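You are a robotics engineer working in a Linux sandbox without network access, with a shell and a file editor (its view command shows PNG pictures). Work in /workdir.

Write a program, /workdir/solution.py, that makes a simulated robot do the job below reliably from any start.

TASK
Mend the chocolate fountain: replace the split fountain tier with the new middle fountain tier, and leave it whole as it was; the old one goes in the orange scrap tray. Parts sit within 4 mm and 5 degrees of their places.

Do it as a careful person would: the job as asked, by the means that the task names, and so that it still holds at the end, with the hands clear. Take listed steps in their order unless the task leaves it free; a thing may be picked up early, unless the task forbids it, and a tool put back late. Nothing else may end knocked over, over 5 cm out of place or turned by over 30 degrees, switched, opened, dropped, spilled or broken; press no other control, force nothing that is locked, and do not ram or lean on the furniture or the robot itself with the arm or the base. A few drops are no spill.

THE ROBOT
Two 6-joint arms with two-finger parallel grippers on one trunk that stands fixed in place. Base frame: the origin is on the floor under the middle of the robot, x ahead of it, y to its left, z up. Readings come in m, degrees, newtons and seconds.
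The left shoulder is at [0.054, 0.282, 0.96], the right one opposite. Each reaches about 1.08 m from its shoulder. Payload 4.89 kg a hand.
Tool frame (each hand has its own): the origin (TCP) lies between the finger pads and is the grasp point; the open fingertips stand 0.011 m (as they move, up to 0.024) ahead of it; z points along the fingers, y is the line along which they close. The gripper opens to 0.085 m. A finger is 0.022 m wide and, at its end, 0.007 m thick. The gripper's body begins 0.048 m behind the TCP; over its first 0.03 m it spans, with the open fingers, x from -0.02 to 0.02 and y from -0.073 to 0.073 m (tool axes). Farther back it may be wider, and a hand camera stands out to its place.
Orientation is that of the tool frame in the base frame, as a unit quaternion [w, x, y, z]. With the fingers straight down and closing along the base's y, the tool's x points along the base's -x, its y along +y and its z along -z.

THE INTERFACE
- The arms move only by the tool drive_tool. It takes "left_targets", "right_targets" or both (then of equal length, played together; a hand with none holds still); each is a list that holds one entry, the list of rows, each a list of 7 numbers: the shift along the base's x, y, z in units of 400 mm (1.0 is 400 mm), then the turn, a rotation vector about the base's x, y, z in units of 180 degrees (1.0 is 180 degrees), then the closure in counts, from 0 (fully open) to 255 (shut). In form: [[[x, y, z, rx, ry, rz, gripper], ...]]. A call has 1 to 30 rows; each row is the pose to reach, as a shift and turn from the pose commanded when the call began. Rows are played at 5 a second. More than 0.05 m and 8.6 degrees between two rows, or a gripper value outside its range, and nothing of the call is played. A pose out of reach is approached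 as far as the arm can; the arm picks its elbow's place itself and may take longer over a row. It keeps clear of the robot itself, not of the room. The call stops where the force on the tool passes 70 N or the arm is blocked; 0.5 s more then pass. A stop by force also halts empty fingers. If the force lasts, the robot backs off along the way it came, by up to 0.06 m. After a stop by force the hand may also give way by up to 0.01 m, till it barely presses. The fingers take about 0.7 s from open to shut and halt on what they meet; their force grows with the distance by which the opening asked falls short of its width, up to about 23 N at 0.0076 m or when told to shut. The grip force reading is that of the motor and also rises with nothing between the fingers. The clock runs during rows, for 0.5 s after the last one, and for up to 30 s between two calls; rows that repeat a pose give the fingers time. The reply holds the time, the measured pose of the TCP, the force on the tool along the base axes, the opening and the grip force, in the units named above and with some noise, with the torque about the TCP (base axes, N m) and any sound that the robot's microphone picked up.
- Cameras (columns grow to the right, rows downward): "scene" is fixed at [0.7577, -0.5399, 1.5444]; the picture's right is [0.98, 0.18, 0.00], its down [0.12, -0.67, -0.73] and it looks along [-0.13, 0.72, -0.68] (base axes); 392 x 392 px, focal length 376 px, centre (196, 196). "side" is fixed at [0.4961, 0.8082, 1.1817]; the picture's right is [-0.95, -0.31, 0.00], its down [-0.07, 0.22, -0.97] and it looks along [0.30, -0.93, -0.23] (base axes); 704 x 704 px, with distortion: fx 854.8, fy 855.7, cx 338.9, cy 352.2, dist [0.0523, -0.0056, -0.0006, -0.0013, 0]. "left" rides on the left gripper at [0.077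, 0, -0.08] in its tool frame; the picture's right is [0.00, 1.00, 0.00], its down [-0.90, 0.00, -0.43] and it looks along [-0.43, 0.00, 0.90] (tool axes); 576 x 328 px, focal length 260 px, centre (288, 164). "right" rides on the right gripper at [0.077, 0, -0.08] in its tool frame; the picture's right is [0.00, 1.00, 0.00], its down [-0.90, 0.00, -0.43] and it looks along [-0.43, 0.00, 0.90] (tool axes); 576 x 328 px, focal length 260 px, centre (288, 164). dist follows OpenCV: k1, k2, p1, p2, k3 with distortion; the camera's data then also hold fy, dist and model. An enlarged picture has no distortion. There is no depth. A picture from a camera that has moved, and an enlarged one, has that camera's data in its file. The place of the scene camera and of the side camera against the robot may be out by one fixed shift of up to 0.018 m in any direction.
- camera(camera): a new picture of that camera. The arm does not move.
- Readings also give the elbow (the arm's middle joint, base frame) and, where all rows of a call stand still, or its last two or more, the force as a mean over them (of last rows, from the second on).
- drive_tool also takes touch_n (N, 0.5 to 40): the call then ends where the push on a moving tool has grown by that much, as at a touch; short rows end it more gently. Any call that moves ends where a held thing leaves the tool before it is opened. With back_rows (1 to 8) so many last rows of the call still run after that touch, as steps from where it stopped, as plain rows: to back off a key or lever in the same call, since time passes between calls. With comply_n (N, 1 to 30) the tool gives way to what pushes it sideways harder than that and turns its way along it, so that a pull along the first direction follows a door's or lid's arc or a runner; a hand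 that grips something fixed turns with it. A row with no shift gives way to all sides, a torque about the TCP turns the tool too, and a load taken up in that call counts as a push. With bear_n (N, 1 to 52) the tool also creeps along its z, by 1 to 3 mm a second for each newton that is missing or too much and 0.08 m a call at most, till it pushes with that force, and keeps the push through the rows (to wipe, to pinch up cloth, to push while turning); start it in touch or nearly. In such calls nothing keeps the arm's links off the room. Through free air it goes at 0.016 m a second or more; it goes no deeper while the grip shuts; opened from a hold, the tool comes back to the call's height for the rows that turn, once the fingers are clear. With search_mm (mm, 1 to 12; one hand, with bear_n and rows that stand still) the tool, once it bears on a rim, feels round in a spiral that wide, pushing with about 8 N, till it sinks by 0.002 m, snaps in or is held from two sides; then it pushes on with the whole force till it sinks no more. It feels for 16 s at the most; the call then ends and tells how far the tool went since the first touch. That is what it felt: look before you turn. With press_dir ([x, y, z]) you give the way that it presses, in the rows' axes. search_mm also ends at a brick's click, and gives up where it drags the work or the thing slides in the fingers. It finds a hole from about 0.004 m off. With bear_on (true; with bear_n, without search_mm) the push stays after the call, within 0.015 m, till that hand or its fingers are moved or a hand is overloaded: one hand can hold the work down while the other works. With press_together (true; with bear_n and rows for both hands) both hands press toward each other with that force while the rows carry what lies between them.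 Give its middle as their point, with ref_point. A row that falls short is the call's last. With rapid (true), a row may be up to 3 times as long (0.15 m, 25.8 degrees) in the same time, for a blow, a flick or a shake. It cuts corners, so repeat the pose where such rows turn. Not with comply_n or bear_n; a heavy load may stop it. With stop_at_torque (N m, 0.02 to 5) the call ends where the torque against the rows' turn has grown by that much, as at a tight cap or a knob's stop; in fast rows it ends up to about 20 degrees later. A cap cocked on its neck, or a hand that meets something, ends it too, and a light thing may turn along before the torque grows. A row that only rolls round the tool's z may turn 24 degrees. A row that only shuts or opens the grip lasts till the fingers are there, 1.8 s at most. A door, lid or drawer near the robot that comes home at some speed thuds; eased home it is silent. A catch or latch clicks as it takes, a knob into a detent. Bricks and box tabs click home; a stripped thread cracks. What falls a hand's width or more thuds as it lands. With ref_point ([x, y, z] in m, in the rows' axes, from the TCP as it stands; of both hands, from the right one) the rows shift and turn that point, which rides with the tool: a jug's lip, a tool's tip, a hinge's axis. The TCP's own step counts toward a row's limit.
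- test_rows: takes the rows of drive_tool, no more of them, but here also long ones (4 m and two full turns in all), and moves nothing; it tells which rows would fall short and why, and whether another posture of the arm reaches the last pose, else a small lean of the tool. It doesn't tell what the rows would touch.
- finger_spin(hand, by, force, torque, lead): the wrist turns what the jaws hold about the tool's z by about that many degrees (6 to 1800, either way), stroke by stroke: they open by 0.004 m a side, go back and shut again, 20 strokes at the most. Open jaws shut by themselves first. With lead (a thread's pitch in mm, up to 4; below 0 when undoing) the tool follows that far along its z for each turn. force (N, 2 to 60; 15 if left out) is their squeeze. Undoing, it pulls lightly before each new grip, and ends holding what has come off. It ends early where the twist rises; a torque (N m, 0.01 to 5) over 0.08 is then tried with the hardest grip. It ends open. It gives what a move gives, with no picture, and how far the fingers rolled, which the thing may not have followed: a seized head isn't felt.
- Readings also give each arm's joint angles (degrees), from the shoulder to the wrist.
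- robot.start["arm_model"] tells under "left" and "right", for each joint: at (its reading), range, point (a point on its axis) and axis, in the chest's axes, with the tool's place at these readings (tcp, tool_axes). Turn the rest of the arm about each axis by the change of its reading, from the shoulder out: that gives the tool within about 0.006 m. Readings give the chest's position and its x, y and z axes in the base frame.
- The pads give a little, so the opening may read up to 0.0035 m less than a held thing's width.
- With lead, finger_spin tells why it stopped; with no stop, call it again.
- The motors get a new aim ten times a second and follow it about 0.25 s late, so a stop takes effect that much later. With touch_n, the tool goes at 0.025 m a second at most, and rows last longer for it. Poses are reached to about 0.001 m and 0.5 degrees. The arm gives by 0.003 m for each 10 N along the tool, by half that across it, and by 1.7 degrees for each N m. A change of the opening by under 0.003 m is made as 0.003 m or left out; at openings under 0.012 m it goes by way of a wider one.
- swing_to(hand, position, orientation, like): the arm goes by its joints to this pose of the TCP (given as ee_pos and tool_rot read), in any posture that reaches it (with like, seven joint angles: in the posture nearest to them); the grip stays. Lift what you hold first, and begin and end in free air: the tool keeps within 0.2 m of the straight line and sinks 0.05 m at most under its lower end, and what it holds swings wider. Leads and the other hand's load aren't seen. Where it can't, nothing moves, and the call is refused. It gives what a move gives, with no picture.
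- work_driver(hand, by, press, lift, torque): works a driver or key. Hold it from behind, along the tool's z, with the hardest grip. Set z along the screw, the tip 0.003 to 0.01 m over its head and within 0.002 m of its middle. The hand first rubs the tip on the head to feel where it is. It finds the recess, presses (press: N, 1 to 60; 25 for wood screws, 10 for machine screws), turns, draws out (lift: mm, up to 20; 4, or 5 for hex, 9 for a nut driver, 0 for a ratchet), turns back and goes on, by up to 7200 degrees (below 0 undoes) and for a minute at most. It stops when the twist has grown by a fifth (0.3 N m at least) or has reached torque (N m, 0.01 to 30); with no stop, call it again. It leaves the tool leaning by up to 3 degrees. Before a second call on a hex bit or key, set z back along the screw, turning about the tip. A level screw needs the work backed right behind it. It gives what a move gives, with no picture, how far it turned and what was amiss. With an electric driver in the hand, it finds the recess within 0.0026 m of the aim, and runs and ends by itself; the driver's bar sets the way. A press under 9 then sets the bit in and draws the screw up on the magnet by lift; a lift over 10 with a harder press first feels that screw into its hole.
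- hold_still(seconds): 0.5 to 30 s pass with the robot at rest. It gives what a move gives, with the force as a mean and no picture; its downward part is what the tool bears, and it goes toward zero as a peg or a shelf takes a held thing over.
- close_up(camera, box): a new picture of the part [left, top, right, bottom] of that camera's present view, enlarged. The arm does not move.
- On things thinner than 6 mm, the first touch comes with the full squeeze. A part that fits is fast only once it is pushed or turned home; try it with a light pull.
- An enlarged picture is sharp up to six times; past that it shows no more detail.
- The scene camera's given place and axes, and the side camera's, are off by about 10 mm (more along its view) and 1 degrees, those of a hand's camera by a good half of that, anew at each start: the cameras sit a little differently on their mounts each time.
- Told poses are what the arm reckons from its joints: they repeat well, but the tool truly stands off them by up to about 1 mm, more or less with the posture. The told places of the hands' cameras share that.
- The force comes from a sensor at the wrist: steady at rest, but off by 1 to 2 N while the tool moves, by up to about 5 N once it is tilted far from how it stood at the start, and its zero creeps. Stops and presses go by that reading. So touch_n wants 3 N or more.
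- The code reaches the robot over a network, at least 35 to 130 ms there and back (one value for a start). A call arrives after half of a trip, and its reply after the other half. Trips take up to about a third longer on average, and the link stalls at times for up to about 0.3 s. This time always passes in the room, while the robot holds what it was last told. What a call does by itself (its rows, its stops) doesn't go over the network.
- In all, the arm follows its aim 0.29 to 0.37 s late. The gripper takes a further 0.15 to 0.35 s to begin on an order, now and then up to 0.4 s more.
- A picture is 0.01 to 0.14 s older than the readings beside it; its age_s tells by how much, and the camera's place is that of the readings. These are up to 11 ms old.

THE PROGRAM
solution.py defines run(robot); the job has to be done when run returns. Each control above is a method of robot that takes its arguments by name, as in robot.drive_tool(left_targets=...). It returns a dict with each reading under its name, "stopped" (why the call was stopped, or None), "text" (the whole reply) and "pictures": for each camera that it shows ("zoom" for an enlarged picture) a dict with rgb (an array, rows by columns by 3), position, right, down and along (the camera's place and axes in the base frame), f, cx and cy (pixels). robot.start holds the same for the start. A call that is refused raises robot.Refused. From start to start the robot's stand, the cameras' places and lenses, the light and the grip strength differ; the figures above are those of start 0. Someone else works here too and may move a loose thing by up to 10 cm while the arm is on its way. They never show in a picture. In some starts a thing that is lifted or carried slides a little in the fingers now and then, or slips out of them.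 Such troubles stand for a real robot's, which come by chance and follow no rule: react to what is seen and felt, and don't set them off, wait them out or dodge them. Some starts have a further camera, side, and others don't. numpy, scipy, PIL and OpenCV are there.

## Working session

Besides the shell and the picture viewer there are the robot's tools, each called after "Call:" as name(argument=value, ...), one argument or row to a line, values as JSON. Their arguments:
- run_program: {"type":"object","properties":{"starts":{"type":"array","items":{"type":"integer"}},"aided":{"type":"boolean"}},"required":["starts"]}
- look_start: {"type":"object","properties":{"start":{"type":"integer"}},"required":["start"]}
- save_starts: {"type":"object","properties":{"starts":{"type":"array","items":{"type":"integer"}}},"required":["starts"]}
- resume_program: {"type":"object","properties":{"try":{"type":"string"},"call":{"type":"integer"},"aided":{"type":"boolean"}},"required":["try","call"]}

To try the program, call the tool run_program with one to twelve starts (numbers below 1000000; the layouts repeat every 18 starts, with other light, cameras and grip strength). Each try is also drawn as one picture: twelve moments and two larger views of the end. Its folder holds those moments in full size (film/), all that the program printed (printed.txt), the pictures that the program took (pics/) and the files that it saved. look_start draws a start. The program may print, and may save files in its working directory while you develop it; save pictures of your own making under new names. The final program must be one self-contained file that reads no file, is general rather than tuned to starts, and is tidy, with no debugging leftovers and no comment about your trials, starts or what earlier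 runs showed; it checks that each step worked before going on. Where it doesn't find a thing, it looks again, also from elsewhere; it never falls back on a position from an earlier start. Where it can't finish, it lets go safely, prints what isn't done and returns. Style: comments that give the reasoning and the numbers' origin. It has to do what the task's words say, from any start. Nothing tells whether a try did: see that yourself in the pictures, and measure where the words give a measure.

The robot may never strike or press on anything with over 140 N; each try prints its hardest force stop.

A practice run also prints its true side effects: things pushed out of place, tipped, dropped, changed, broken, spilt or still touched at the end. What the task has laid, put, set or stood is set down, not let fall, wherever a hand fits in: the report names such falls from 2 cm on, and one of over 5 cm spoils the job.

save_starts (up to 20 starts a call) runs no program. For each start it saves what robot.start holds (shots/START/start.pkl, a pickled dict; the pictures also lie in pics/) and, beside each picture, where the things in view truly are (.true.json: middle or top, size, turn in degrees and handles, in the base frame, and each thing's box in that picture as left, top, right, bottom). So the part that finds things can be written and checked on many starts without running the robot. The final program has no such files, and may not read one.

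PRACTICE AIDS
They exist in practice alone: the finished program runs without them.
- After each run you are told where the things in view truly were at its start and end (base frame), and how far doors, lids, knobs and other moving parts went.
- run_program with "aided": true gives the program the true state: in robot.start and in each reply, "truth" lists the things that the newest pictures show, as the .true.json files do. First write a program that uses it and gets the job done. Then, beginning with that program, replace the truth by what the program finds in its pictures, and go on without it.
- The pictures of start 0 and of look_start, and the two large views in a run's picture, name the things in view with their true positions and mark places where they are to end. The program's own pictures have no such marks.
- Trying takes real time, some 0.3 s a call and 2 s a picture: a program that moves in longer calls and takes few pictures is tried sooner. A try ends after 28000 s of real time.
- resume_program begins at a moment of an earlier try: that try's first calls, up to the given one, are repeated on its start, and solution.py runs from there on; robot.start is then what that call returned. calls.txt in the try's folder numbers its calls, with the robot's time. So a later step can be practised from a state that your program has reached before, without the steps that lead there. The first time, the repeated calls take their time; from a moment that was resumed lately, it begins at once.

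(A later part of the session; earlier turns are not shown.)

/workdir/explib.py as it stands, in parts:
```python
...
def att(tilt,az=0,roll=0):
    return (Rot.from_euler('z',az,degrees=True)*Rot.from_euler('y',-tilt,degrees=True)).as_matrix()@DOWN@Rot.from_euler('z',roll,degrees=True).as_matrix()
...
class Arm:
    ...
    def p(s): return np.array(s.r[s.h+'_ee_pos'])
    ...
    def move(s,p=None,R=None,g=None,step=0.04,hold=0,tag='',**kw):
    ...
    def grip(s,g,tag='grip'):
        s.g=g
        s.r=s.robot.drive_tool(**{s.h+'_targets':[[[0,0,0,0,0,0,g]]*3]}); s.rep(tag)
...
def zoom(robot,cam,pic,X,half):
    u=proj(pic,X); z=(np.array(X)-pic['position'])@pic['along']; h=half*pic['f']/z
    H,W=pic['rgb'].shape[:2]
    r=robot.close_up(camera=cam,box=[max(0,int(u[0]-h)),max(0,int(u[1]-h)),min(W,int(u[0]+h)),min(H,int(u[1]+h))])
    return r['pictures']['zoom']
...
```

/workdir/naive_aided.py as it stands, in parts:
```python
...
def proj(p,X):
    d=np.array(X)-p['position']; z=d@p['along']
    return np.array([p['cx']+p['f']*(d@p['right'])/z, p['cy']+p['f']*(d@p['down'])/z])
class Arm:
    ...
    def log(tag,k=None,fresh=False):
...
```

View /workdir/v/a.png

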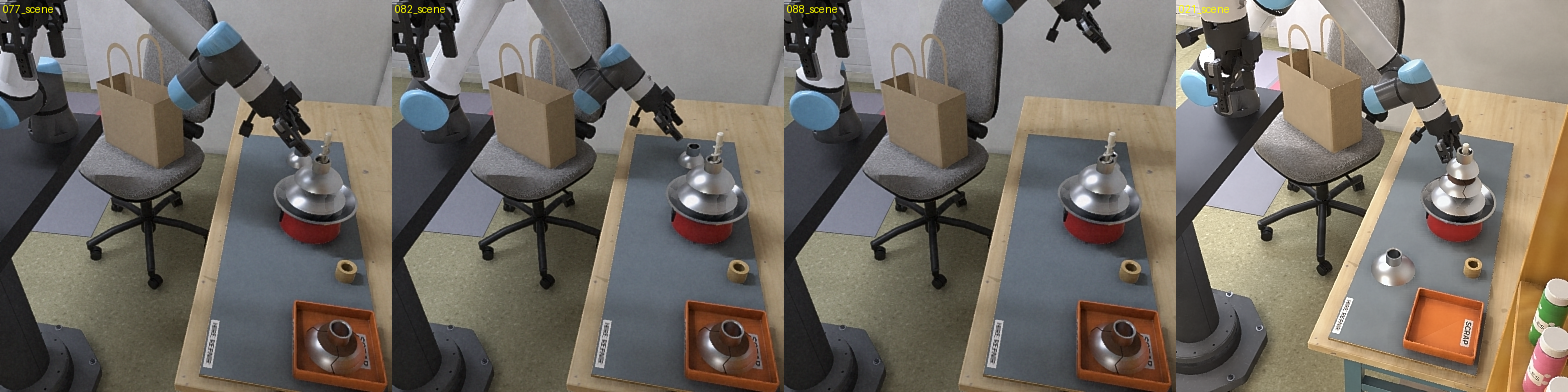

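```bash
cd /workdir; python3 - <<'EOF'
import pickle
for s in range(18):
    d=pickle.load(open(f'shots/{s}/start.pkl','rb'))
    print(s,[c for c,p in d['pictures'].items() if 'dist' in p],end='; ')
EOF
cat explib.py > solution.py; cat >> solution.py <<'EOF'
def print(*a):
    open('log.txt','a').write(' '.join(str(x) for x in a)+'\n')
Z=np.array([0,0,1.])
NAMES=dict(crown='fountain crown',small='small fountain tier',split='split fountain tier',new='middle fountain tier',auger='fountain auger',tray='orange scrap tray',large='large fountain tier')
def run(robot):
    L=Arm(robot,'left'); Rr=Arm(robot,'right')
    last={}; data=[]
    def T(r):
        d={t['name']:t for t in r['truth']}
        for k,n in NAMES.items():
            if n in d: last[k]=d[n]
    def C(k): return np.array(last[k].get('centre',last[k].get('top')))
    def shot(tag,X=None,half=None):
        L.move(hold=1)
        r=robot.camera(camera='left'); T(r); p=r['pictures']['left']
        data.append(dict(tag=tag,pic=p,p=L.p,R=L.R,w=L.r['left_width'],truth=dict(last),J=L.r['left_joint angles']))
        if X is not None:
            z=zoom(robot,'left',p,X,half); data.append(dict(data[-1],pic=z,tag=tag+'_z'))
    L.rep=lambda tag='':None
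    T(robot.start); F=C('large')*[1,1,0]
    Rr.move([0.40,-0.42,1.22])
    L.move([0.60,0.25,1.22],att(18)); shot('survey')
    M=F+Z*0.93
    for tilt,az,roll,d in ((25,-8,0,0.22),(25,-8,70,0.22),(25,-8,-70,0.22),(55,25,0,0.2),(55,-35,0,0.2)):
        R=att(tilt,az,roll); L.move(M-R[:,2]*d,R); shot('cal',M,0.11)
    def pick(k,tilt,top,az=-8):
        R=att(tilt,az); zt=R[:,2]
        g=C(k)+Z*top-zt*0.003
        L.move([*L.p[:2],1.10],None)
        if C(k)[2]<0.85:
            Ro=att(10,az); L.move([*(C(k)-Ro[:,2]*0.2)[:2],1.10],Ro); L.move(C(k)-Ro[:,2]*0.2+Z*0.02,Ro); shot('over_'+k,C(k),0.07)
        else: L.move([*(g-zt*0.07)[:2],1.10],R)
        L.move(g-zt*0.07,R); shot('pre_'+k,C(k),0.06)
        g=C(k)+Z*top-zt*0.003
        L.move(g-zt*0.07,R)
        L.move(g,R,step=0.02); shot('at_'+k)
        L.grip(255); shot('grip_'+k)
        L.move([*L.p[:2],1.09],R,step=0.03); shot('lift_'+k)
    def place(k,c,R=None,look=False):
        R=L.R if R is None else R
        if L.r['left_width']<0.02: raise StopIteration
        off=R@L.R.T@(C(k)-L.p)
        L.move([*(c-off)[:2],1.09],R); shot('carried_'+k)
        if L.r['left_width']<0.02: raise StopIteration
        off=C(k)-L.p
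        if look:
            L.move([*(c-off)[:2],1.075 if k!='crown' else 1.06],R,hold=1); shot('aligned_'+k)
            L.move(c-off-Z*0.003,R,step=0.005,touch_n=4)
        else:
            L.move(c-off+Z*0.02,R); shot('low_'+k)
            if L.r['left_width']<0.02: raise StopIteration
            L.move(c-off-Z*0.003,R,step=0.004,touch_n=3)
        L.grip(0); shot('open_'+k)
        L.move(L.p-R[:,2]*0.07,R); shot('back_'+k,c,0.06)
    try:
        seat={k:C(k) for k in ('crown','small','split')}
        pick('crown',30,0.015); place('crown',F+[-0.05,0.21,0.765])
        pick('small',45,0.024); place('small',F+[-0.03,0.34,0.776])
        pick('split',45,0.024)
        t=C('tray'); az=np.degrees(np.arctan2(t[1]-0.42,t[0]-0.06))+7
        place('split',t+Z*0.027,att(45,az))
        pick('new',45,0.024); place('new',seat['split'],look=True)
        pick('small',45,0.024); place('small',seat['small'],look=True)
        pick('crown',30,0.015); place('crown',seat['crown'],look=True)
    except StopIteration: print('LOST')
    pickle.dump(data,open('data.pkl','wb'))
EOF
cp solution.py collect.py
```

```text
0 ['side']; 1 ['side']; 2 ['side']; 3 ['side']; 4 ['side']; 5 ['side']; 6 ['side']; 7 ['side']; 8 ['side']; 9 ['side']; 10 ['side']; 11 ['side']; 12 ['side']; 13 ['side']; 14 ['side']; 15 ['side']; 16 ['side']; 17 ['side']; 
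```

Call:
run_program(
  starts=[0,1,2,3,4,6],
  aided=true,
)

```text
start 0: the program ran to its end; ended at 233 s after 216 calls; force stops 0; side effects: none; picture: runs/006_start0/film.png
truly, at the start (base frame, m): large fountain tier middle [0.84, 0.22, 0.868], turned -90.0 degrees; middle fountain tier middle [0.725, 0.02, 0.776], turned -90.0 degrees; small fountain tier middle [0.84, 0.22, 0.96], turned -90.0 degrees; fountain auger middle [0.84, 0.22, 0.911], turned -90.0 degrees; fountain crown middle [0.84, 0.22, 0.995], turned -90.0 degrees; split fountain tier middle [0.84, 0.22, 0.914], turned -90.0 degrees; orange scrap tray top [0.875, -0.115, 0.753], turned -90.0 degrees
truly, at the end (base frame, m): large fountain tier middle [0.84, 0.22, 0.868], turned -90.0 degrees; middle fountain tier middle [0.841, 0.22, 0.914], turned -90.0 degrees; small fountain tier middle [0.841, 0.219, 0.96], turned -89.0 degrees; fountain auger middle [0.839, 0.22, 0.911], turned -91.0 degrees; fountain crown middle [0.84, 0.22, 0.995], turned -89.0 degrees; split fountain tier middle [0.875, -0.115, 0.78], turned -108.0 degrees; orange scrap tray top [0.875, -0.115, 0.753], turned -90.0 degrees; chocolate fountain base middle [0.84, 0.22, 0.799], turned -90.0 degrees; fountain kit board middle [0.8, 0.22, 0.759], turned -90.0 degrees

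start 1: the program ran to its end; ended at 232 s after 216 calls; force stops 0; side effects: none; picture: runs/006_start1/film.png
truly, at the start (base frame, m): large fountain tier middle [0.84, 0.12, 0.868], turned -90.0 degrees; middle fountain tier middle [0.725, -0.08, 0.776], turned -90.0 degrees; small fountain tier middle [0.84, 0.12, 0.96], turned -90.0 degrees; fountain auger middle [0.84, 0.12, 0.911], turned -90.0 degrees; fountain crown middle [0.84, 0.12, 0.995], turned -90.0 degrees; split fountain tier middle [0.84, 0.12, 0.914], turned -90.0 degrees; orange scrap tray top [0.875, -0.215, 0.753], turned -90.0 degrees
truly, at the end (base frame, m): large fountain tier middle [0.84, 0.12, 0.868], turned -90.0 degrees; middle fountain tier middle [0.841, 0.12, 0.914], turned -90.0 degrees; small fountain tier middle [0.84, 0.121, 0.96], turned -89.0 degrees; fountain auger middle [0.84, 0.12, 0.911], turned -90.0 degrees; fountain crown middle [0.841, 0.12, 0.995], turned -90.0 degrees; split fountain tier middle [0.875, -0.215, 0.78], turned -112.0 degrees; orange scrap tray top [0.875, -0.215, 0.753], turned -90.0 degrees; chocolate fountain base middle [0.84, 0.12, 0.799], turned -90.0 degrees; fountain kit board middle [0.8, 0.12, 0.759], turned -90.0 degrees

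start 2: the program ran to its end; ended at 253 s after 216 calls; force stops 0; side effects: none; picture: runs/006_start2/film.png
truly, at the start (base frame, m): large fountain tier middle [0.84, 0.17, 0.868], turned -90.0 degrees; middle fountain tier middle [0.725, -0.03, 0.776], turned -90.0 degrees; small fountain tier middle [0.84, 0.17, 0.96], turned -90.0 degrees; fountain auger middle [0.84, 0.17, 0.911], turned -90.0 degrees; fountain crown middle [0.84, 0.17, 0.995], turned -90.0 degrees; split fountain tier middle [0.84, 0.17, 0.914], turned -90.0 degrees; orange scrap tray top [0.875, -0.165, 0.753], turned -90.0 degrees
truly, at the end (base frame, m): large fountain tier middle [0.84, 0.17, 0.868], turned -90.0 degrees; middle fountain tier middle [0.841, 0.17, 0.914], turned -89.0 degrees; small fountain tier middle [0.84, 0.169, 0.96], turned -89.0 degrees; fountain auger middle [0.84, 0.17, 0.911], turned -89.0 degrees; fountain crown middle [0.839, 0.169, 0.995], turned -89.0 degrees; split fountain tier middle [0.875, -0.165, 0.78], turned -111.0 degrees; orange scrap tray top [0.875, -0.165, 0.753], turned -90.0 degrees; chocolate fountain base middle [0.84, 0.17, 0.799], turned -90.0 degrees; fountain kit board middle [0.8, 0.17, 0.759], turned -90.0 degrees

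start 3: the program ran to its end; ended at 229 s after 216 calls; force stops 0; side effects: none; picture: runs/006_start3/film.png
truly, at the start (base frame, m): large fountain tier middle [0.84, 0.22, 0.868], turned -90.0 degrees; middle fountain tier middle [0.725, 0.02, 0.776], turned -90.0 degrees; small fountain tier middle [0.84, 0.22, 0.96], turned -90.0 degrees; fountain auger middle [0.84, 0.22, 0.911], turned -90.0 degrees; fountain crown middle [0.84, 0.22, 0.995], turned -90.0 degrees; split fountain tier middle [0.84, 0.22, 0.914], turned -90.0 degrees; orange scrap tray top [0.875, -0.115, 0.753], turned -90.0 degrees
truly, at the end (base frame, m): large fountain tier middle [0.84, 0.22, 0.868], turned -90.0 degrees; middle fountain tier middle [0.84, 0.22, 0.914], turned -90.0 degrees; small fountain tier middle [0.84, 0.221, 0.96], turned -89.0 degrees; fountain auger middle [0.84, 0.22, 0.911], turned -90.0 degrees; fountain crown middle [0.84, 0.22, 0.995], turned -89.0 degrees; split fountain tier middle [0.875, -0.116, 0.78], turned -108.0 degrees; orange scrap tray top [0.875, -0.115, 0.753], turned -90.0 degrees; chocolate fountain base middle [0.84, 0.22, 0.799], turned -90.0 degrees; fountain kit board middle [0.8, 0.22, 0.759], turned -90.0 degrees

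start 4: the program ran to its end; ended at 239 s after 216 calls; force stops 0; side effects: none; picture: runs/006_start4/film.png
truly, at the start (base frame, m): large fountain tier middle [0.84, 0.12, 0.868], turned -90.0 degrees; middle fountain tier middle [0.725, -0.08, 0.776], turned -90.0 degrees; small fountain tier middle [0.84, 0.12, 0.96], turned -90.0 degrees; fountain auger middle [0.84, 0.12, 0.911], turned -90.0 degrees; fountain crown middle [0.84, 0.12, 0.995], turned -90.0 degrees; split fountain tier middle [0.84, 0.12, 0.914], turned -90.0 degrees; orange scrap tray top [0.875, -0.215, 0.753], turned -90.0 degrees
truly, at the end (base frame, m): large fountain tier middle [0.84, 0.12, 0.868], turned -90.0 degrees; middle fountain tier middle [0.84, 0.12, 0.914], turned -89.0 degrees; small fountain tier middle [0.84, 0.121, 0.96], turned -90.0 degrees; fountain auger middle [0.84, 0.12, 0.911], turned -90.0 degrees; fountain crown middle [0.84, 0.12, 0.995], turned -90.0 degrees; split fountain tier middle [0.876, -0.216, 0.78], turned -113.0 degrees; orange scrap tray top [0.875, -0.215, 0.753], turned -90.0 degrees; chocolate fountain base middle [0.84, 0.12, 0.799], turned -90.0 degrees; fountain kit board middle [0.8, 0.12, 0.759], turned -90.0 degrees

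start 6: the program ran to its end; ended at 48 s after 46 calls; force stops 0; side effects: none; picture: runs/006_start6/film.png
truly, at the start (base frame, m): large fountain tier middle [0.84, 0.22, 0.868], turned -90.0 degrees; middle fountain tier middle [0.725, 0.02, 0.776], turned -90.0 degrees; small fountain tier middle [0.84, 0.22, 0.96], turned -90.0 degrees; fountain auger middle [0.84, 0.22, 0.911], turned -90.0 degrees; fountain crown middle [0.84, 0.22, 0.995], turned -90.0 degrees; split fountain tier middle [0.84, 0.22, 0.914], turned -90.0 degrees; orange scrap tray top [0.875, -0.115, 0.753], turned -90.0 degrees
truly, at the end (base frame, m): large fountain tier middle [0.84, 0.22, 0.868], turned -90.0 degrees; middle fountain tier middle [0.725, 0.02, 0.776], turned -90.0 degrees; small fountain tier middle [0.84, 0.22, 0.96], turned -90.0 degrees; fountain auger middle [0.84, 0.22, 0.911], turned -90.0 degrees; fountain crown middle [0.704, 0.466, 0.765], turned -152.0 degrees; split fountain tier middle [0.84, 0.22, 0.914], turned -90.0 degrees; orange scrap tray top [0.875, -0.115, 0.753], turned -90.0 degrees; chocolate fountain base middle [0.84, 0.22, 0.799], turned -90.0 degrees; fountain kit board middle [0.8, 0.22, 0.759], turned -90.0 degrees
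```

```bash
cd /workdir; ls . runs; cat > show.py <<'EOF'
import pickle,sys,numpy as np,cv2
from PIL import Image
def sheet(ims,cols,out='v/a.png',sc=1.0):
    ims=[cv2.resize(i,None,fx=sc,fy=sc,interpolation=cv2.INTER_AREA if sc<1 else cv2.INTER_CUBIC) if sc!=1 else i for i in ims]
    while len(ims)%cols: ims.append(ims[0]*0)
    Image.fromarray(np.vstack([np.hstack(ims[i:i+cols]) for i in range(0,len(ims),cols)])).save(out)
def lab(im,t):
    im=np.ascontiguousarray(im).copy(); cv2.putText(im,t,(4,16),0,0.55,(255,255,0),1); return im
if __name__=='__main__':
    D=pickle.load(open(sys.argv[1],'rb')); idx=[int(i) for i in sys.argv[2:]]
    if not idx: print(' '.join(f"{i}:{d['tag']}" for i,d in enumerate(D)))
    else: sheet([lab(D[i]['pic']['rgb'],f"{i} {D[i]['tag']}") for i in idx],3)
EOF
python3 show.py runs/006_start0/data.pkl; python3 show.py runs/006_start0/data.pkl 0 1 2 4 6 8 10 13 15 20 24 30
```

```text
.:
collect.py
explib.py
mont.py
naive_aided.py
pics
runs
shots
solution.py
start0
v

runs:
002_start0
003_start0
004_start1
005_start10
005_start11
005_start2
005_start3
005_start4
005_start5
005_start6
005_start7
005_start8
005_start9
006_start0
006_start1
006_start2
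006_start3
006_start4
006_start6
0:survey 1:cal 2:cal_z 3:cal 4:cal_z 5:cal 6:cal_z 7:cal 8:cal_z 9:cal 10:cal_z 11:pre_crown 12:pre_crown_z 13:at_crown 14:grip_crown 15:lift_crown 16:carried_crown 17:low_crown 18:open_crown 19:back_crown 20:back_crown_z 21:pre_small 22:pre_small_z 23:at_small 24:grip_small 25:lift_small 26:carried_small 27:low_small 28:open_small 29:back_small 30:back_small_z 31:pre_split 32:pre_split_z 33:at_split 34:grip_split 35:lift_split 36:carried_split 37:low_split 38:open_split 39:back_split 40:back_split_z 41:over_new 42:over_new_z 43:pre_new 44:pre_new_z 45:at_new 46:grip_new 47:lift_new 48:carried_new 49:aligned_new 50:open_new 51:back_new 52:back_new_z 53:over_small 54:over_small_z 55:pre_small 56:pre_small_z 57:at_small 58:grip_small 59:lift_small 60:carried_small 61:aligned_small 62:open_small 63:back_small 64:back_small_z 65:over_crown 66:over_crown_z 67:pre_crown 68:pre_crown_z 69:at_crown 70:grip_crown 71:lift_crown 72:carried_crown 73:aligned_crown 74:open_crown 75:back_crown 76:back_crown_z
```

View /workdir/v/a.png

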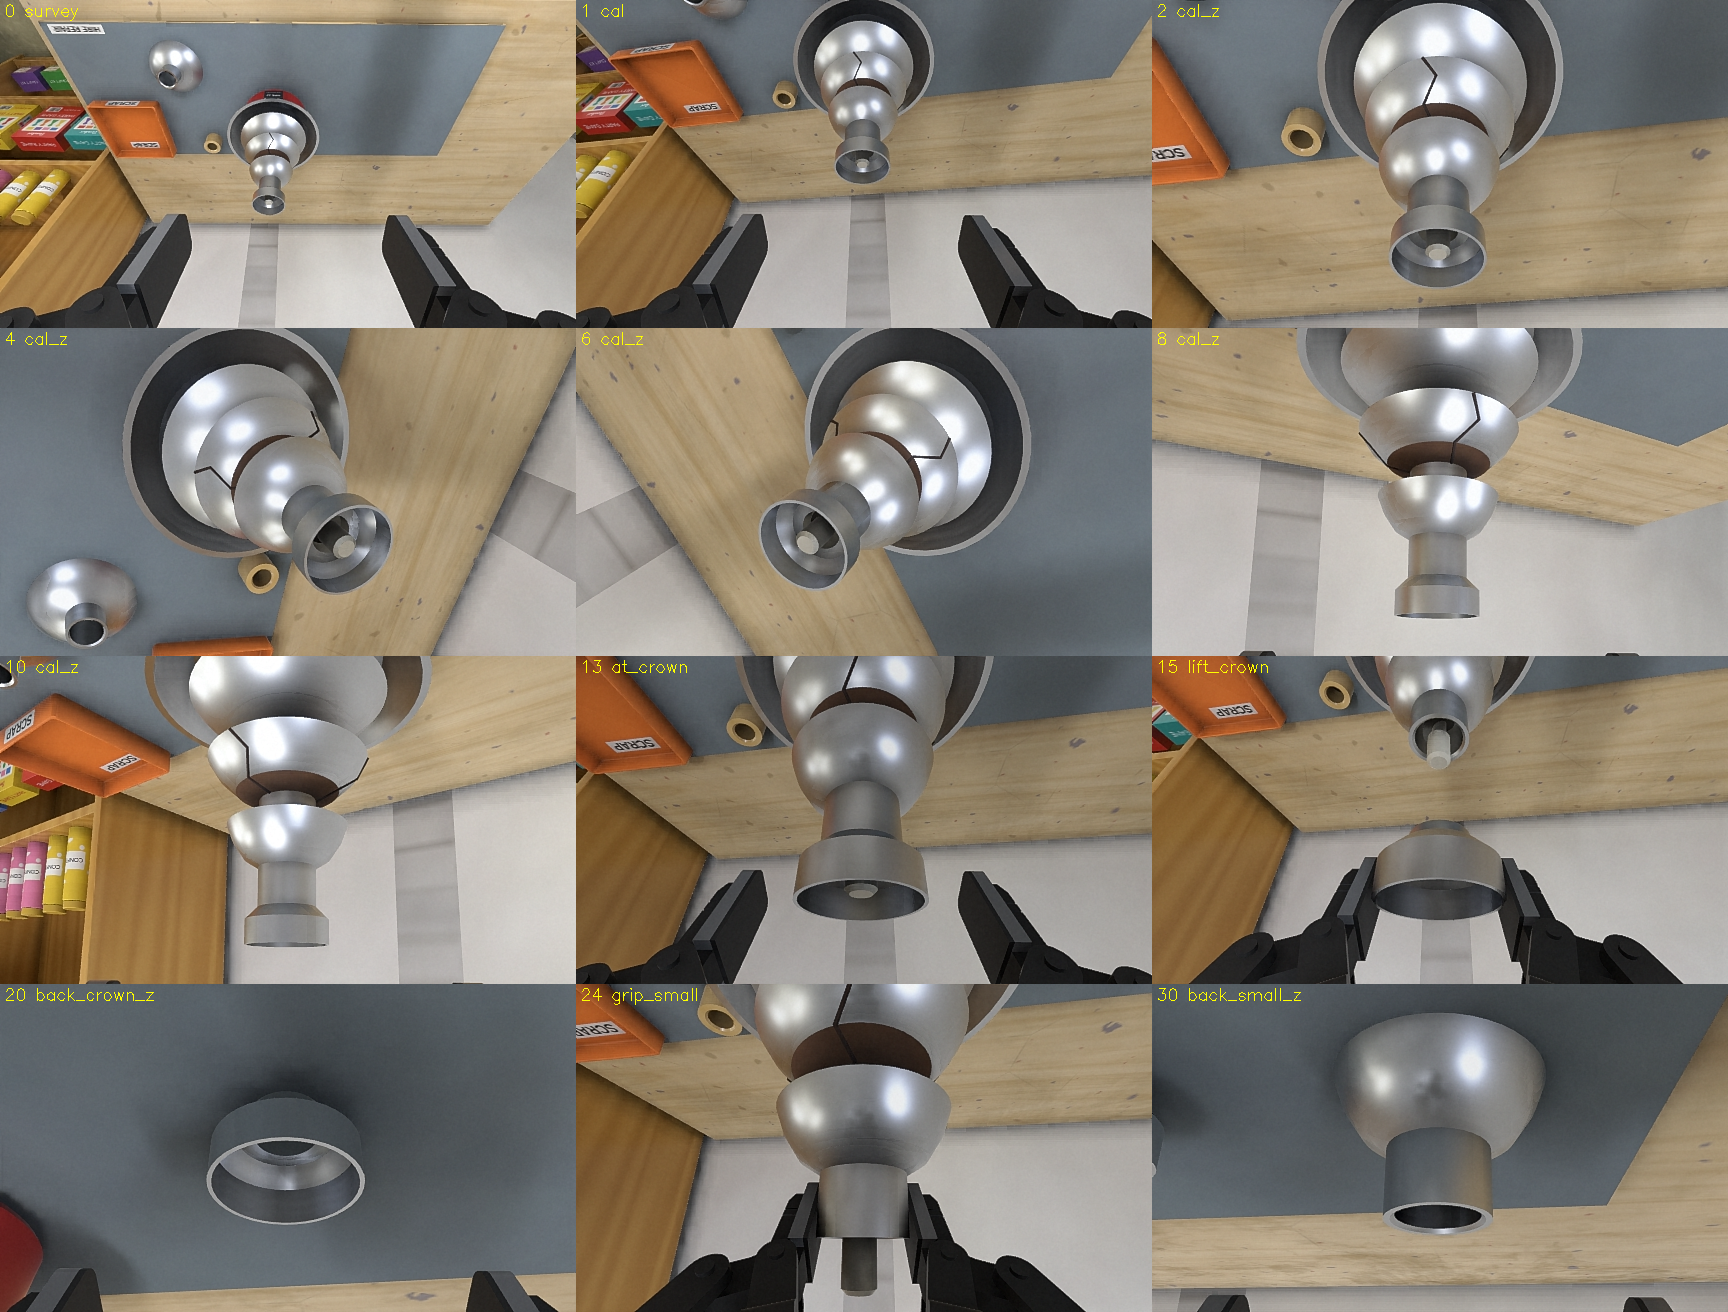

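```bash
cd /workdir; mkdir -p src; cat > src/vis.py <<'EOF'
import cv2
import numpy as np
from scipy.spatial.transform import Rotation

UP = np.array([0.0, 0.0, 1.0])


def unit(v):
    return v / np.linalg.norm(v, axis=-1, keepdims=True)


def turn(rotvec):
    return Rotation.from_rotvec(rotvec).as_matrix()


def flat(v):
    return np.asarray(v) * [1.0, 1.0, 0.0]


def angle(a, b):
    return np.degrees(np.arccos(np.clip(unit(a) @ unit(b), -1.0, 1.0)))


class Shape:
    CELL = 0.00025

    def __init__(self, outside, inside, rings):
        self.outside = np.array(outside) / 1000.0
        self.rings = np.array(rings) / 1000.0
        self.radius, self.height = self.outside.max(axis=0)
        section = np.vstack([self.outside, np.array(inside) / 1000.0]) / self.CELL + [0, 2]
        solid = np.zeros(np.ceil(section.max(axis=0)[::-1] + 3).astype(int), np.uint8)
        cv2.fillPoly(solid, [np.round(section).astype(np.int32)], 1)
        self.solid = cv2.erode(solid, np.ones((3, 3), np.uint8)) > 0


class Body:
    def __init__(self, shape, foot, rot=np.eye(3)):
        self.shape, self.foot, self.rot = shape, np.array(foot, float), rot

    @property
    def axis(self):
        return self.rot[:, 2]

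    def at(self, height):
        return self.foot + height * self.axis

    def moved(self, shift, lean=(0.0, 0.0)):
        rot = self.rot @ turn([*lean, 0.0])
        middle = self.shape.height / 2
        return Body(self.shape, self.at(middle) + shift - middle * rot[:, 2], rot)

    def contains(self, points):
        local = (points - self.foot) @ self.rot / Shape.CELL
        rows, cols = self.shape.solid.shape
        row = np.clip(local[..., 2] + 2.5, 0, rows - 1).astype(int)
        col = np.minimum(np.hypot(local[..., 0], local[..., 1]) + 0.5, cols - 1).astype(int)
        return self.shape.solid[row, col]

    def edges(self, eye, spacing):
        """Points and tangents (own axes) of the creases and of the outline as seen from eye."""
        points, tangents = [], []
        for r, z in self.shape.rings:
            a = np.linspace(0, 2 * np.pi, max(16, int(2 * np.pi * r / spacing)), endpoint=False)
            points.append(np.c_[r * np.cos(a), r * np.sin(a), np.full_like(a, z)])
            tangents.append(np.c_[-np.sin(a), np.cos(a), 0 * a])
        ex, ey, ez = (eye - self.foot) @ self.rot
        for (r0, z0), (r1, z1) in zip(self.shape.outside, self.shape.outside[1:]):
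            if z1 - z0 < 0.002:
                continue
            # A cone's outline lies where its normal is square to the line of sight.
            cosine = (r0 + (r1 - r0) * (ez - z0) / (z1 - z0)) / max(np.hypot(ex, ey), 1e-6)
            if abs(cosine) > 0.95:
                continue
            count = max(1, int(np.hypot(r1 - r0, z1 - z0) / spacing))
            along = (np.arange(count)[:, None] + 0.5) / count
            for a in np.arctan2(ey, ex) + np.array([1, -1]) * np.arccos(cosine):
                start = np.array([r0 * np.cos(a), r0 * np.sin(a), z0])
                end = np.array([r1 * np.cos(a), r1 * np.sin(a), z1])
                points.append(start + along * (end - start))
                tangents.append(np.tile(unit(end - start), (count, 1)))
        return np.vstack(points), np.vstack(tangents)


class View:
    def __init__(self, picture, tcp, tool, opening, mount):
        self.rgb = np.ascontiguousarray(picture["rgb"])
        self.f, self.centre = picture["f"], np.array([picture["cx"], picture["cy"]]) - 0.5
        self.told_eye = np.array(picture["position"])
        self.told_axes = Rotation.from_matrix(np.c_[picture["right"], picture["down"], picture["along"]]).as_matrix()
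        self.tcp, self.tool, self.opening = tcp, tool, opening
        self.size = np.array(self.rgb.shape[1::-1])
        self.image = cv2.GaussianBlur(np.log(self.rgb.astype(np.float32) + 25.0), (0, 0), 0.7)
        self.fields = {}
        self.remount(mount)

    def remount(self, mount):
        self.eye = self.told_eye + self.told_axes @ mount[:3]
        self.axes = self.told_axes @ turn(mount[3:])

    def project(self, points):
        local = (points - self.eye) @ self.axes
        return self.centre + self.f * local[..., :2] / np.maximum(local[..., 2:], 1e-3)

    def rays(self, pixels):
        xy = (np.asarray(pixels) - self.centre) / self.f
        return unit(np.concatenate([xy, np.ones_like(xy[..., :1])], axis=-1) @ self.axes.T)

    def on_level(self, pixels, z):
        rays = self.rays(pixels)
        return self.eye + rays * (z - self.eye[2]) / rays[..., 2:]

    def pixel_size(self, point):
        return max((point - self.eye) @ self.axes[:, 2], 0.03) / self.f

    def normals(self, points, tangents):
        along = unit(self.project(points + 1e-4 * tangents) - self.project(points) + 1e-12)
        return along[..., ::-1] * [1, -1]

    def shows(self, points, others=()):
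        pixels = self.project(points)
        seen = np.all((pixels > 3) & (pixels < self.size - 4), axis=-1)
        distance = np.linalg.norm(points - self.eye, axis=-1)[:, None]
        rays = (points - self.eye) / distance
        steps = np.minimum(np.arange(0.05, 0.14, 0.004), distance - 0.002)
        x, y, z = np.moveaxis((self.eye - self.tcp + steps[..., None] * rays[:, None]) @ self.tool, -1, 0)
        beyond = np.abs(y) - self.opening / 2
        pad = (np.abs(x) < 0.013) & (beyond > -0.001) & (beyond < 0.016) & (z < 0.025)
        link = (np.abs(x) < 0.021) & (beyond > -0.008) & (z < -0.022)
        seen &= ~np.any(pad | link, axis=1)
        steps = np.r_[np.arange(0.001, 0.06, 0.001), np.arange(0.06, 0.3, 0.004)]
        for body in others:
            seen[seen] = ~np.any(body.contains(points[seen, None] - steps[:, None] * rays[seen, None]), axis=1)
        return seen

    def visible_edges(self, body, others, pixels_apart=5.0):
        points, tangents = body.edges(self.eye, pixels_apart * self.pixel_size(body.foot))
        seen = self.shows(body.foot + points @ body.rot.T, [body, *others])
        return points[seen], tangents[seen]

    def nearest_edges(self, pixels, normals, reach):
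        """Offset along each normal to the likeliest edge within reach (pixels), and a weight for it."""
        offsets = np.arange(-reach - 1.5, reach + 1.51, 0.5)
        grid = pixels[:, None] + offsets[:, None] * normals[:, None]
        sideways = normals[:, None, ::-1] * [1, -1]
        profile = sum(cv2.remap(self.image, (grid + k * sideways).astype(np.float32), None, cv2.INTER_CUBIC,
                                borderMode=cv2.BORDER_REPLICATE) for k in (-1.5, 0.0, 1.5)) / 3
        slope = np.sqrt(np.mean((profile[:, 2:] - profile[:, :-2]) ** 2, axis=2))
        before, here, after = slope[:, :-2], slope[:, 1:-1], slope[:, 2:]
        peak = (here >= before) & (here > after)
        place = offsets[2:-2] + 0.25 * (before - after) / np.minimum(before - 2 * here + after, -1e-9)
        weight = peak * here ** 2 / (here ** 2 + 0.03 ** 2)
        best = np.argmax(weight * np.exp(-(offsets[2:-2] / reach) ** 2), axis=1)
        rows = np.arange(len(best))
        return np.clip(place[rows, best], -reach - 1, reach + 1), weight[rows, best]

    def field(self, blur):
        if blur not in self.fields:
            image = cv2.GaussianBlur(self.image, (0, 0), 0.4 * blur)
            gx, gy = (cv2.Sobel(image, cv2.CV_32F, *order, scale=1 / 8) for order in ((1, 0), (0, 1)))
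            xx, yy, xy = (cv2.GaussianBlur(np.mean(p, axis=2), (0, 0), 0.7 * blur) for p in (gx * gx, gy * gy, gx * gy))
            self.fields[blur] = np.pad((xx - yy + 2j * xy) / (xx + yy + 0.012 ** 2), 1).astype(np.complex64)
        return self.fields[blur]

    def agreement(self, pixels, normals, blur):
        col, row = np.moveaxis(np.clip(pixels + 1.5, 0, self.size + 1).astype(int), -1, 0)
        return (self.field(blur)[row, col] * (normals[..., 0] - 1j * normals[..., 1]) ** 2).real


def fit(place, spread, views, others=(), reaches=(8, 6, 4, 3, 2, 2, 1.5, 1.5), debug=None):
    """place(x) gives the bodies for the unknowns x; spread is how far each may be from zero."""
    x = np.zeros(len(spread))
    for reach in reaches:
        bodies = place(x)
        found = []
        for view in views:
            for k, body in enumerate(bodies):
                points, tangents = view.visible_edges(body, [*bodies[:k], *bodies[k + 1:], *others])
                if len(points):
                    world = body.foot + points @ body.rot.T
                    pixels, normals = view.project(world), view.normals(world, tangents @ body.rot.T)
                    offset, weight = view.nearest_edges(pixels, normals, reach)
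                    found.append((view, k, points, pixels, normals, offset, weight))
        if not found:
            break
        offset, weight = (np.concatenate([f[i] for f in found]) for i in (5, 6))
        slopes = []
        for step in 1e-5 * np.eye(len(x)):
            shifted = place(x + step)
            slopes.append(np.concatenate([
                np.sum((view.project(shifted[k].foot + points @ shifted[k].rot.T) - pixels) * normals, axis=1)
                for view, k, points, pixels, normals, _, _ in found]) / 1e-5)
        slopes, prior, change = np.array(slopes), 1 / np.array(spread) ** 2, np.zeros(len(x))
        for scale in reach * np.array([1.0, 0.5, 0.3, 0.2]):
            trust = 0.2 * weight / (1 + ((offset - change @ slopes) / scale) ** 2) ** 2 / (0.2 * reach) ** 2
            change = np.linalg.solve((slopes * trust) @ slopes.T + np.diag(prior), (slopes * trust) @ offset - prior * x)
        x += change
    return x, place(x)


def match(view, body, others=()):
    points, tangents = view.visible_edges(body, others, 4.0)
    if len(points) < 15:
        return 0.0
    world = body.foot + points @ body.rot.T
    pixels, normals = view.project(world), view.normals(world, tangents @ body.rot.T)
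    offset, weight = view.nearest_edges(pixels, normals, 1.5)
    return float(np.mean(weight * np.exp(-(offset / 1.2) ** 2) * (view.agreement(pixels, normals, 1.0) > 0.1)))
EOF
cat > dev.py <<'EOF'
import sys,pickle; sys.path.insert(0,'src')
from vis import *
from show import sheet,lab
np.set_printoptions(precision=4,suppress=True,linewidth=170)
def load(run): return pickle.load(open(f'runs/{run}/data.pkl','rb'))
def mkview(d,m=np.zeros(6)): return View(d['pic'],d['p'],d['R'],d['w'],m)
def draw(v,bodies,others=(),sc=2):
    im=cv2.resize(v.rgb,None,fx=sc,fy=sc,interpolation=cv2.INTER_CUBIC)
    for k,b in enumerate(bodies):
        P,T=v.visible_edges(b,[*bodies[:k],*bodies[k+1:],*others])
        for u in v.project(b.foot+P@b.rot.T): cv2.circle(im,tuple(np.round(((u+0.5)*sc-0.5)*16).astype(int)),12,(0,255,0),-1,cv2.LINE_AA,4)
    return im
EOF
cat > t1.py <<'EOF'
from dev import *
def tier(R,z0=0): 
    k=lambda f:18.75+(R-18.75)*f
    return Shape([(R,z0),(k(.75),13),(k(.4),24),(18.75,28),(18.75,54)],[(16.7,54),(14.7,52),(14.7,z0)],[(R,z0),(18.75,28),(18.75,54),(14.7,52)])
CROWN=Shape([(14,0),(14,8),(18.75,8),(27,16),(27,32)],[(25,32),(25,17),(12,9),(12,0)],[(27,16),(27,32),(25,32)])
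BASE=Shape([(65,0),(62,60),(75,70),(95,100)],[(91,100),(70,72),(0,70),(0,0)],[(95,100),(91,100)])
D=load('006_start0')
V=[mkview(D[i]) for i in (2,4,6,8,10,12)]
F=np.array([.84,.22,0])
def place(x):
    for v in V: v.remount(x[:6])
    return [Body(CROWN,F+UP*.979),Body(tier(40),F+UP*.933),Body(tier(54),F+UP*.887),Body(tier(68),F+UP*.841),Body(BASE,F+UP*.749)]
B=place(np.zeros(6))
def place2(x):
    for v in V: v.remount(x[:6])
    return B[:4]
x,b=fit(place2,[.005]*3+[.01]*3,V,[B[4]],reaches=(16,12,8,6,4,3,2,2))
print(x)
sheet([draw(v,B)[:,250:900] for v in V],3,sc=0.9)
EOF
time python3 t1.py
```

```text
[ 0.0013  0.0006  0.0016  0.007   0.0008 -0.0047]
real	0m2.328s
user	0m2.392s
sys	0m0.084s
```

View /workdir/v/a.png

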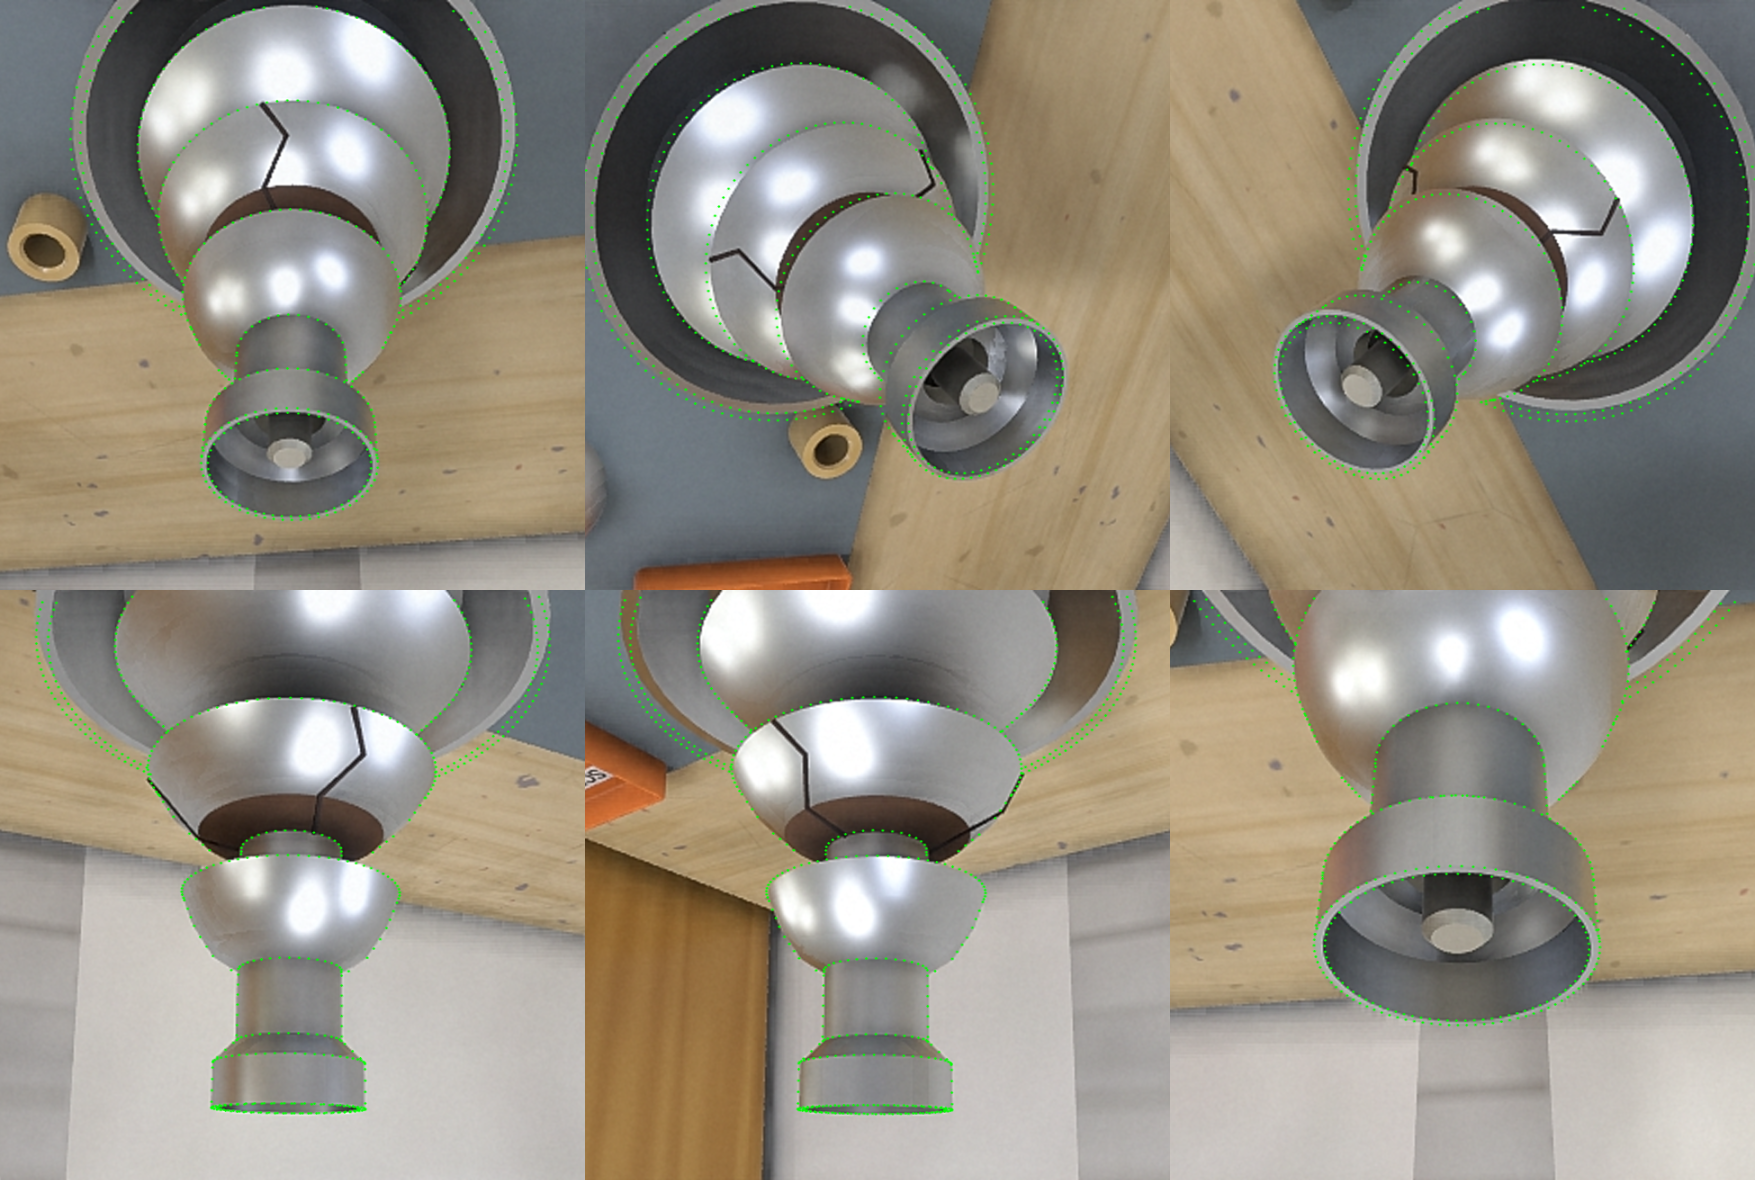

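```bash
cd /workdir; cat > t2.py <<'EOF'
from dev import *
import scipy.linalg
P=dict(neck=18.75,nz=28,cham=16.7,bore=14.7,borez=52,rimz=0,R1=40,R2=54,R3=68,
       s1=34.7,s1z=13,s2=27.2,s2z=24,m1=45.2,m1z=13,m2=32.9,m2z=24,l1=55.7,l1z=13,l2=38.4,l2z=24,
       cR=27,cz=16,cin=25,cb=18.75,csp=14,cspz=0,bR=94,bz=95,bin=89)
prior=dict(R1=.05,R2=.05,R3=.05,cR=.1,s1z=.5,s2z=.5,m1z=.5,m2z=.5,l1z=.5,l2z=.5,bR=5,bz=5,bin=5)
def shapes(p):
    def tier(R,c): return Shape([(R,p['rimz']),(p[c+'1'],p[c+'1z']),(p[c+'2'],p[c+'2z']),(p['neck'],p['nz']),(p['neck'],54)],[(p['cham'],54),(p['bore'],p['borez']),(p['bore'],0)],[(R,p['rimz']),(p['neck'],p['nz']),(p['neck'],54),(p['bore'],p['borez'])])
    cr=Shape([(p['csp'],p['cspz']),(p['csp'],8),(p['cb'],8),(p['cR'],p['cz']),(p['cR'],32)],[(p['cin'],32),(p['cin'],17),(12,9),(12,0)],[(p['csp'],p['cspz']),(p['cR'],p['cz']),(p['cR'],32),(p['cin'],32)])
    ba=Shape([(60,0),(60,1),(p['bR'],p['bz']-1),(p['bR'],p['bz'])][0:1]+[(60,1),(60.1,2)]+[],[(0,2),(0,0)],[(p['bR'],p['bz']),(p['bin'],p['bz'])])
    mid=tier(p['R2'],'m')
    return dict(crown=cr,small=tier(p['R1'],'s'),split=mid,new=mid,large=tier(p['R3'],'l'),base=ba)
FOOT=dict(crown=.979,small=.933,split=.887,large=.841,base=.749)
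items=[]
for run in ('006_start0','006_start1','006_start2','006_start3'):
    D=load(run); F=np.array(D[0]['truth']['large']['centre'])*[1,1,0]
    S=shapes(P); B=[Body(S[k],F+UP*z) for k,z in FOOT.items()]
    V=[mkview(D[i]) for i in (2,4,6,8,10,12)]
    def pl(x):
        for v in V: v.remount(x)
        return B[:4]
    m,_=fit(pl,[.005]*3+[.01]*3,V,reaches=(16,12,8,6,4,3,2,2)); print(run,m)
    for i in (2,4,6,8,10,12): items.append([mkview(D[i],m),dict(FOOT),F+0,np.eye(3)])
    items.append([mkview(D[22],m),{k:z for k,z in FOOT.items() if k!='crown'},F+0,np.eye(3)])
    for i,d in enumerate(D):
        t=d['tag']; k=t.split('_')[1] if '_' in t else None
        if k in d['truth'] and ((t.endswith('_z') and d['truth'][k]['centre'][2]<.8 and k!='split') or t.startswith('carried')):
            c=np.array(d['truth'][k]['centre'])
            items.append([mkview(d,m),{k:-S[k].height/2},c,np.eye(3)])
print(len(items))
keys=list(P)
def geom(it,S,dx=np.zeros(5)):
    v,feet,o,R=it; R=R@turn([dx[3],dx[4],0]); zc=np.mean(list(feet.values()))
    return [Body(S[k],o+dx[:3]+UP*zc+R[:,2]*(z-zc),R) for k,z in feet.items()],R
for it_no,reach in enumerate((8,6,5,4,3,3,2,2,1.5,1.5)):
    S=shapes(P); Ss=[shapes({**P,k:P[k]+1e-4}) for k in keys]
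    H=np.diag([1/prior.get(k,2)**2 for k in keys]); g=np.zeros(len(keys)); back=[]; res=[]
    for it in items:
        v=it[0]; B,_=geom(it,S); Js=[];Jp=[];O=[];W=[]
        Bs=[geom(it,s)[0] for s in Ss]; Bp=[geom(it,S,1e-6*e)[0] for e in np.eye(5)]
        for j,b in enumerate(B):
            sp=5*v.pixel_size(b.foot)
            p,t=b.edges(v.eye,sp); w=b.foot+p@b.rot.T; ok=v.shows(w,B)
            if not ok.any(): continue
            u=v.project(w[ok]); n=v.normals(w[ok],t[ok]@b.rot.T); o,wt=v.nearest_edges(u,n,reach)
            def dd(bb,e):
                q=bb.edges(v.eye,sp)[0] if e==1e-4 else p
                if len(q)!=len(p): return 0*o
                return np.sum((v.project(bb.foot+q[ok]@bb.rot.T)-u)*n,1)/e
            Js.append(np.array([dd(x[j],1e-4) for x in Bs]).T); Jp.append(np.array([dd(x[j],1e-6) for x in Bp]).T); O.append(o); W.append(wt/(1+(o/(.5*reach))**2)**2)
        Js,Jp,O,W=map(np.concatenate,(Js,Jp,O,W)); res.append(np.median(abs(O)))
        A=(Jp.T*W)@Jp+np.diag([1/.003**2]*3+[1/.01**2]*2); Bm=(Jp.T*W)@Js; gp=(Jp.T*W)@O
        Ai=np.linalg.inv(A); H+=(Js.T*W)@Js-Bm.T@Ai@Bm; g+=(Js.T*W)@O-Bm.T@Ai@gp; back.append((Ai,Bm,gp))
    fixed=np.array([k in('R1','R2','R3') for k in keys]); H+=np.diag(fixed*1e7)
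    if it_no<2: H+=np.diag([0 if k in('bR','bz','bin') else 1e6 for k in keys])
    ds=np.linalg.solve(H,g)
    for k,d in zip(keys,ds): P[k]+=d
    for it,(Ai,Bm,gp) in zip(items,back):
        dx=Ai@(gp-Bm@ds); it[3]=geom(it,S,dx)[1]; it[2]=it[2]+dx[:3]
    print(reach,np.mean(res).round(3),{k:round(float(v),2) for k,v in P.items()} if it_no in(5,9) else '')
S=shapes(P)
sheet([draw(items[i][0],geom(items[i],S)[0])[:,250:900] for i in (1,3,6,7,8,10)],3,sc=0.9)
EOF
time python3 t2.py
```

```text
006_start0 [ 0.0013  0.0006  0.0016  0.007   0.0007 -0.0047]
006_start1 [-0.002  -0.0014  0.0022  0.0029  0.0128 -0.0179]
006_start2 [-0.0027  0.0079 -0.0138  0.03   -0.0022  0.0075]
006_start3 [ 0.0041 -0.0073  0.0061 -0.0101 -0.0031  0.0032]
84
8 1.293 
6 0.812 
5 0.671 
4 0.496 
3 0.421 
3 0.404 {'neck': 18.96, 'nz': 28.05, 'cham': 16.7, 'bore': 14.93, 'borez': 52.55, 'rimz': -0.11, 'R1': 40.0, 'R2': 54.0, 'R3': 68.0, 's1': 35.84, 's1z': 10.96, 's2': 28.53, 's2z': 21.99, 'm1': 47.06, 'm1z': 10.94, 'm2': 33.41, 'm2z': 23.16, 'l1': 56.44, 'l1z': 13.04, 'l2': 38.4, 'l2z': 24.0, 'cR': 26.92, 'cz': 15.95, 'cin': 25.29, 'cb': 18.58, 'csp': 14.06, 'cspz': 0.58, 'bR': 95.88, 'bz': 90.23, 'bin': 90.12}
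2 0.353 
2 0.339 
1.5 0.312 
1.5 0.304 {'neck': 18.96, 'nz': 28.03, 'cham': 16.7, 'bore': 14.95, 'borez': 52.41, 'rimz': -0.13, 'R1': 40.0, 'R2': 54.0, 'R3': 68.0, 's1': 35.9, 's1z': 10.75, 's2': 28.54, 's2z': 21.89, 'm1': 47.08, 'm1z': 10.83, 'm2': 34.32, 'm2z': 22.27, 'l1': 56.33, 'l1z': 13.04, 'l2': 38.4, 'l2z': 24.0, 'cR': 26.97, 'cz': 15.99, 'cin': 25.28, 'cb': 18.65, 'csp': 14.02, 'cspz': 0.5, 'bR': 95.89, 'bz': 90.13, 'bin': 90.12}
real	0m23.843s
user	0m23.662s
sys	0m0.376s
```

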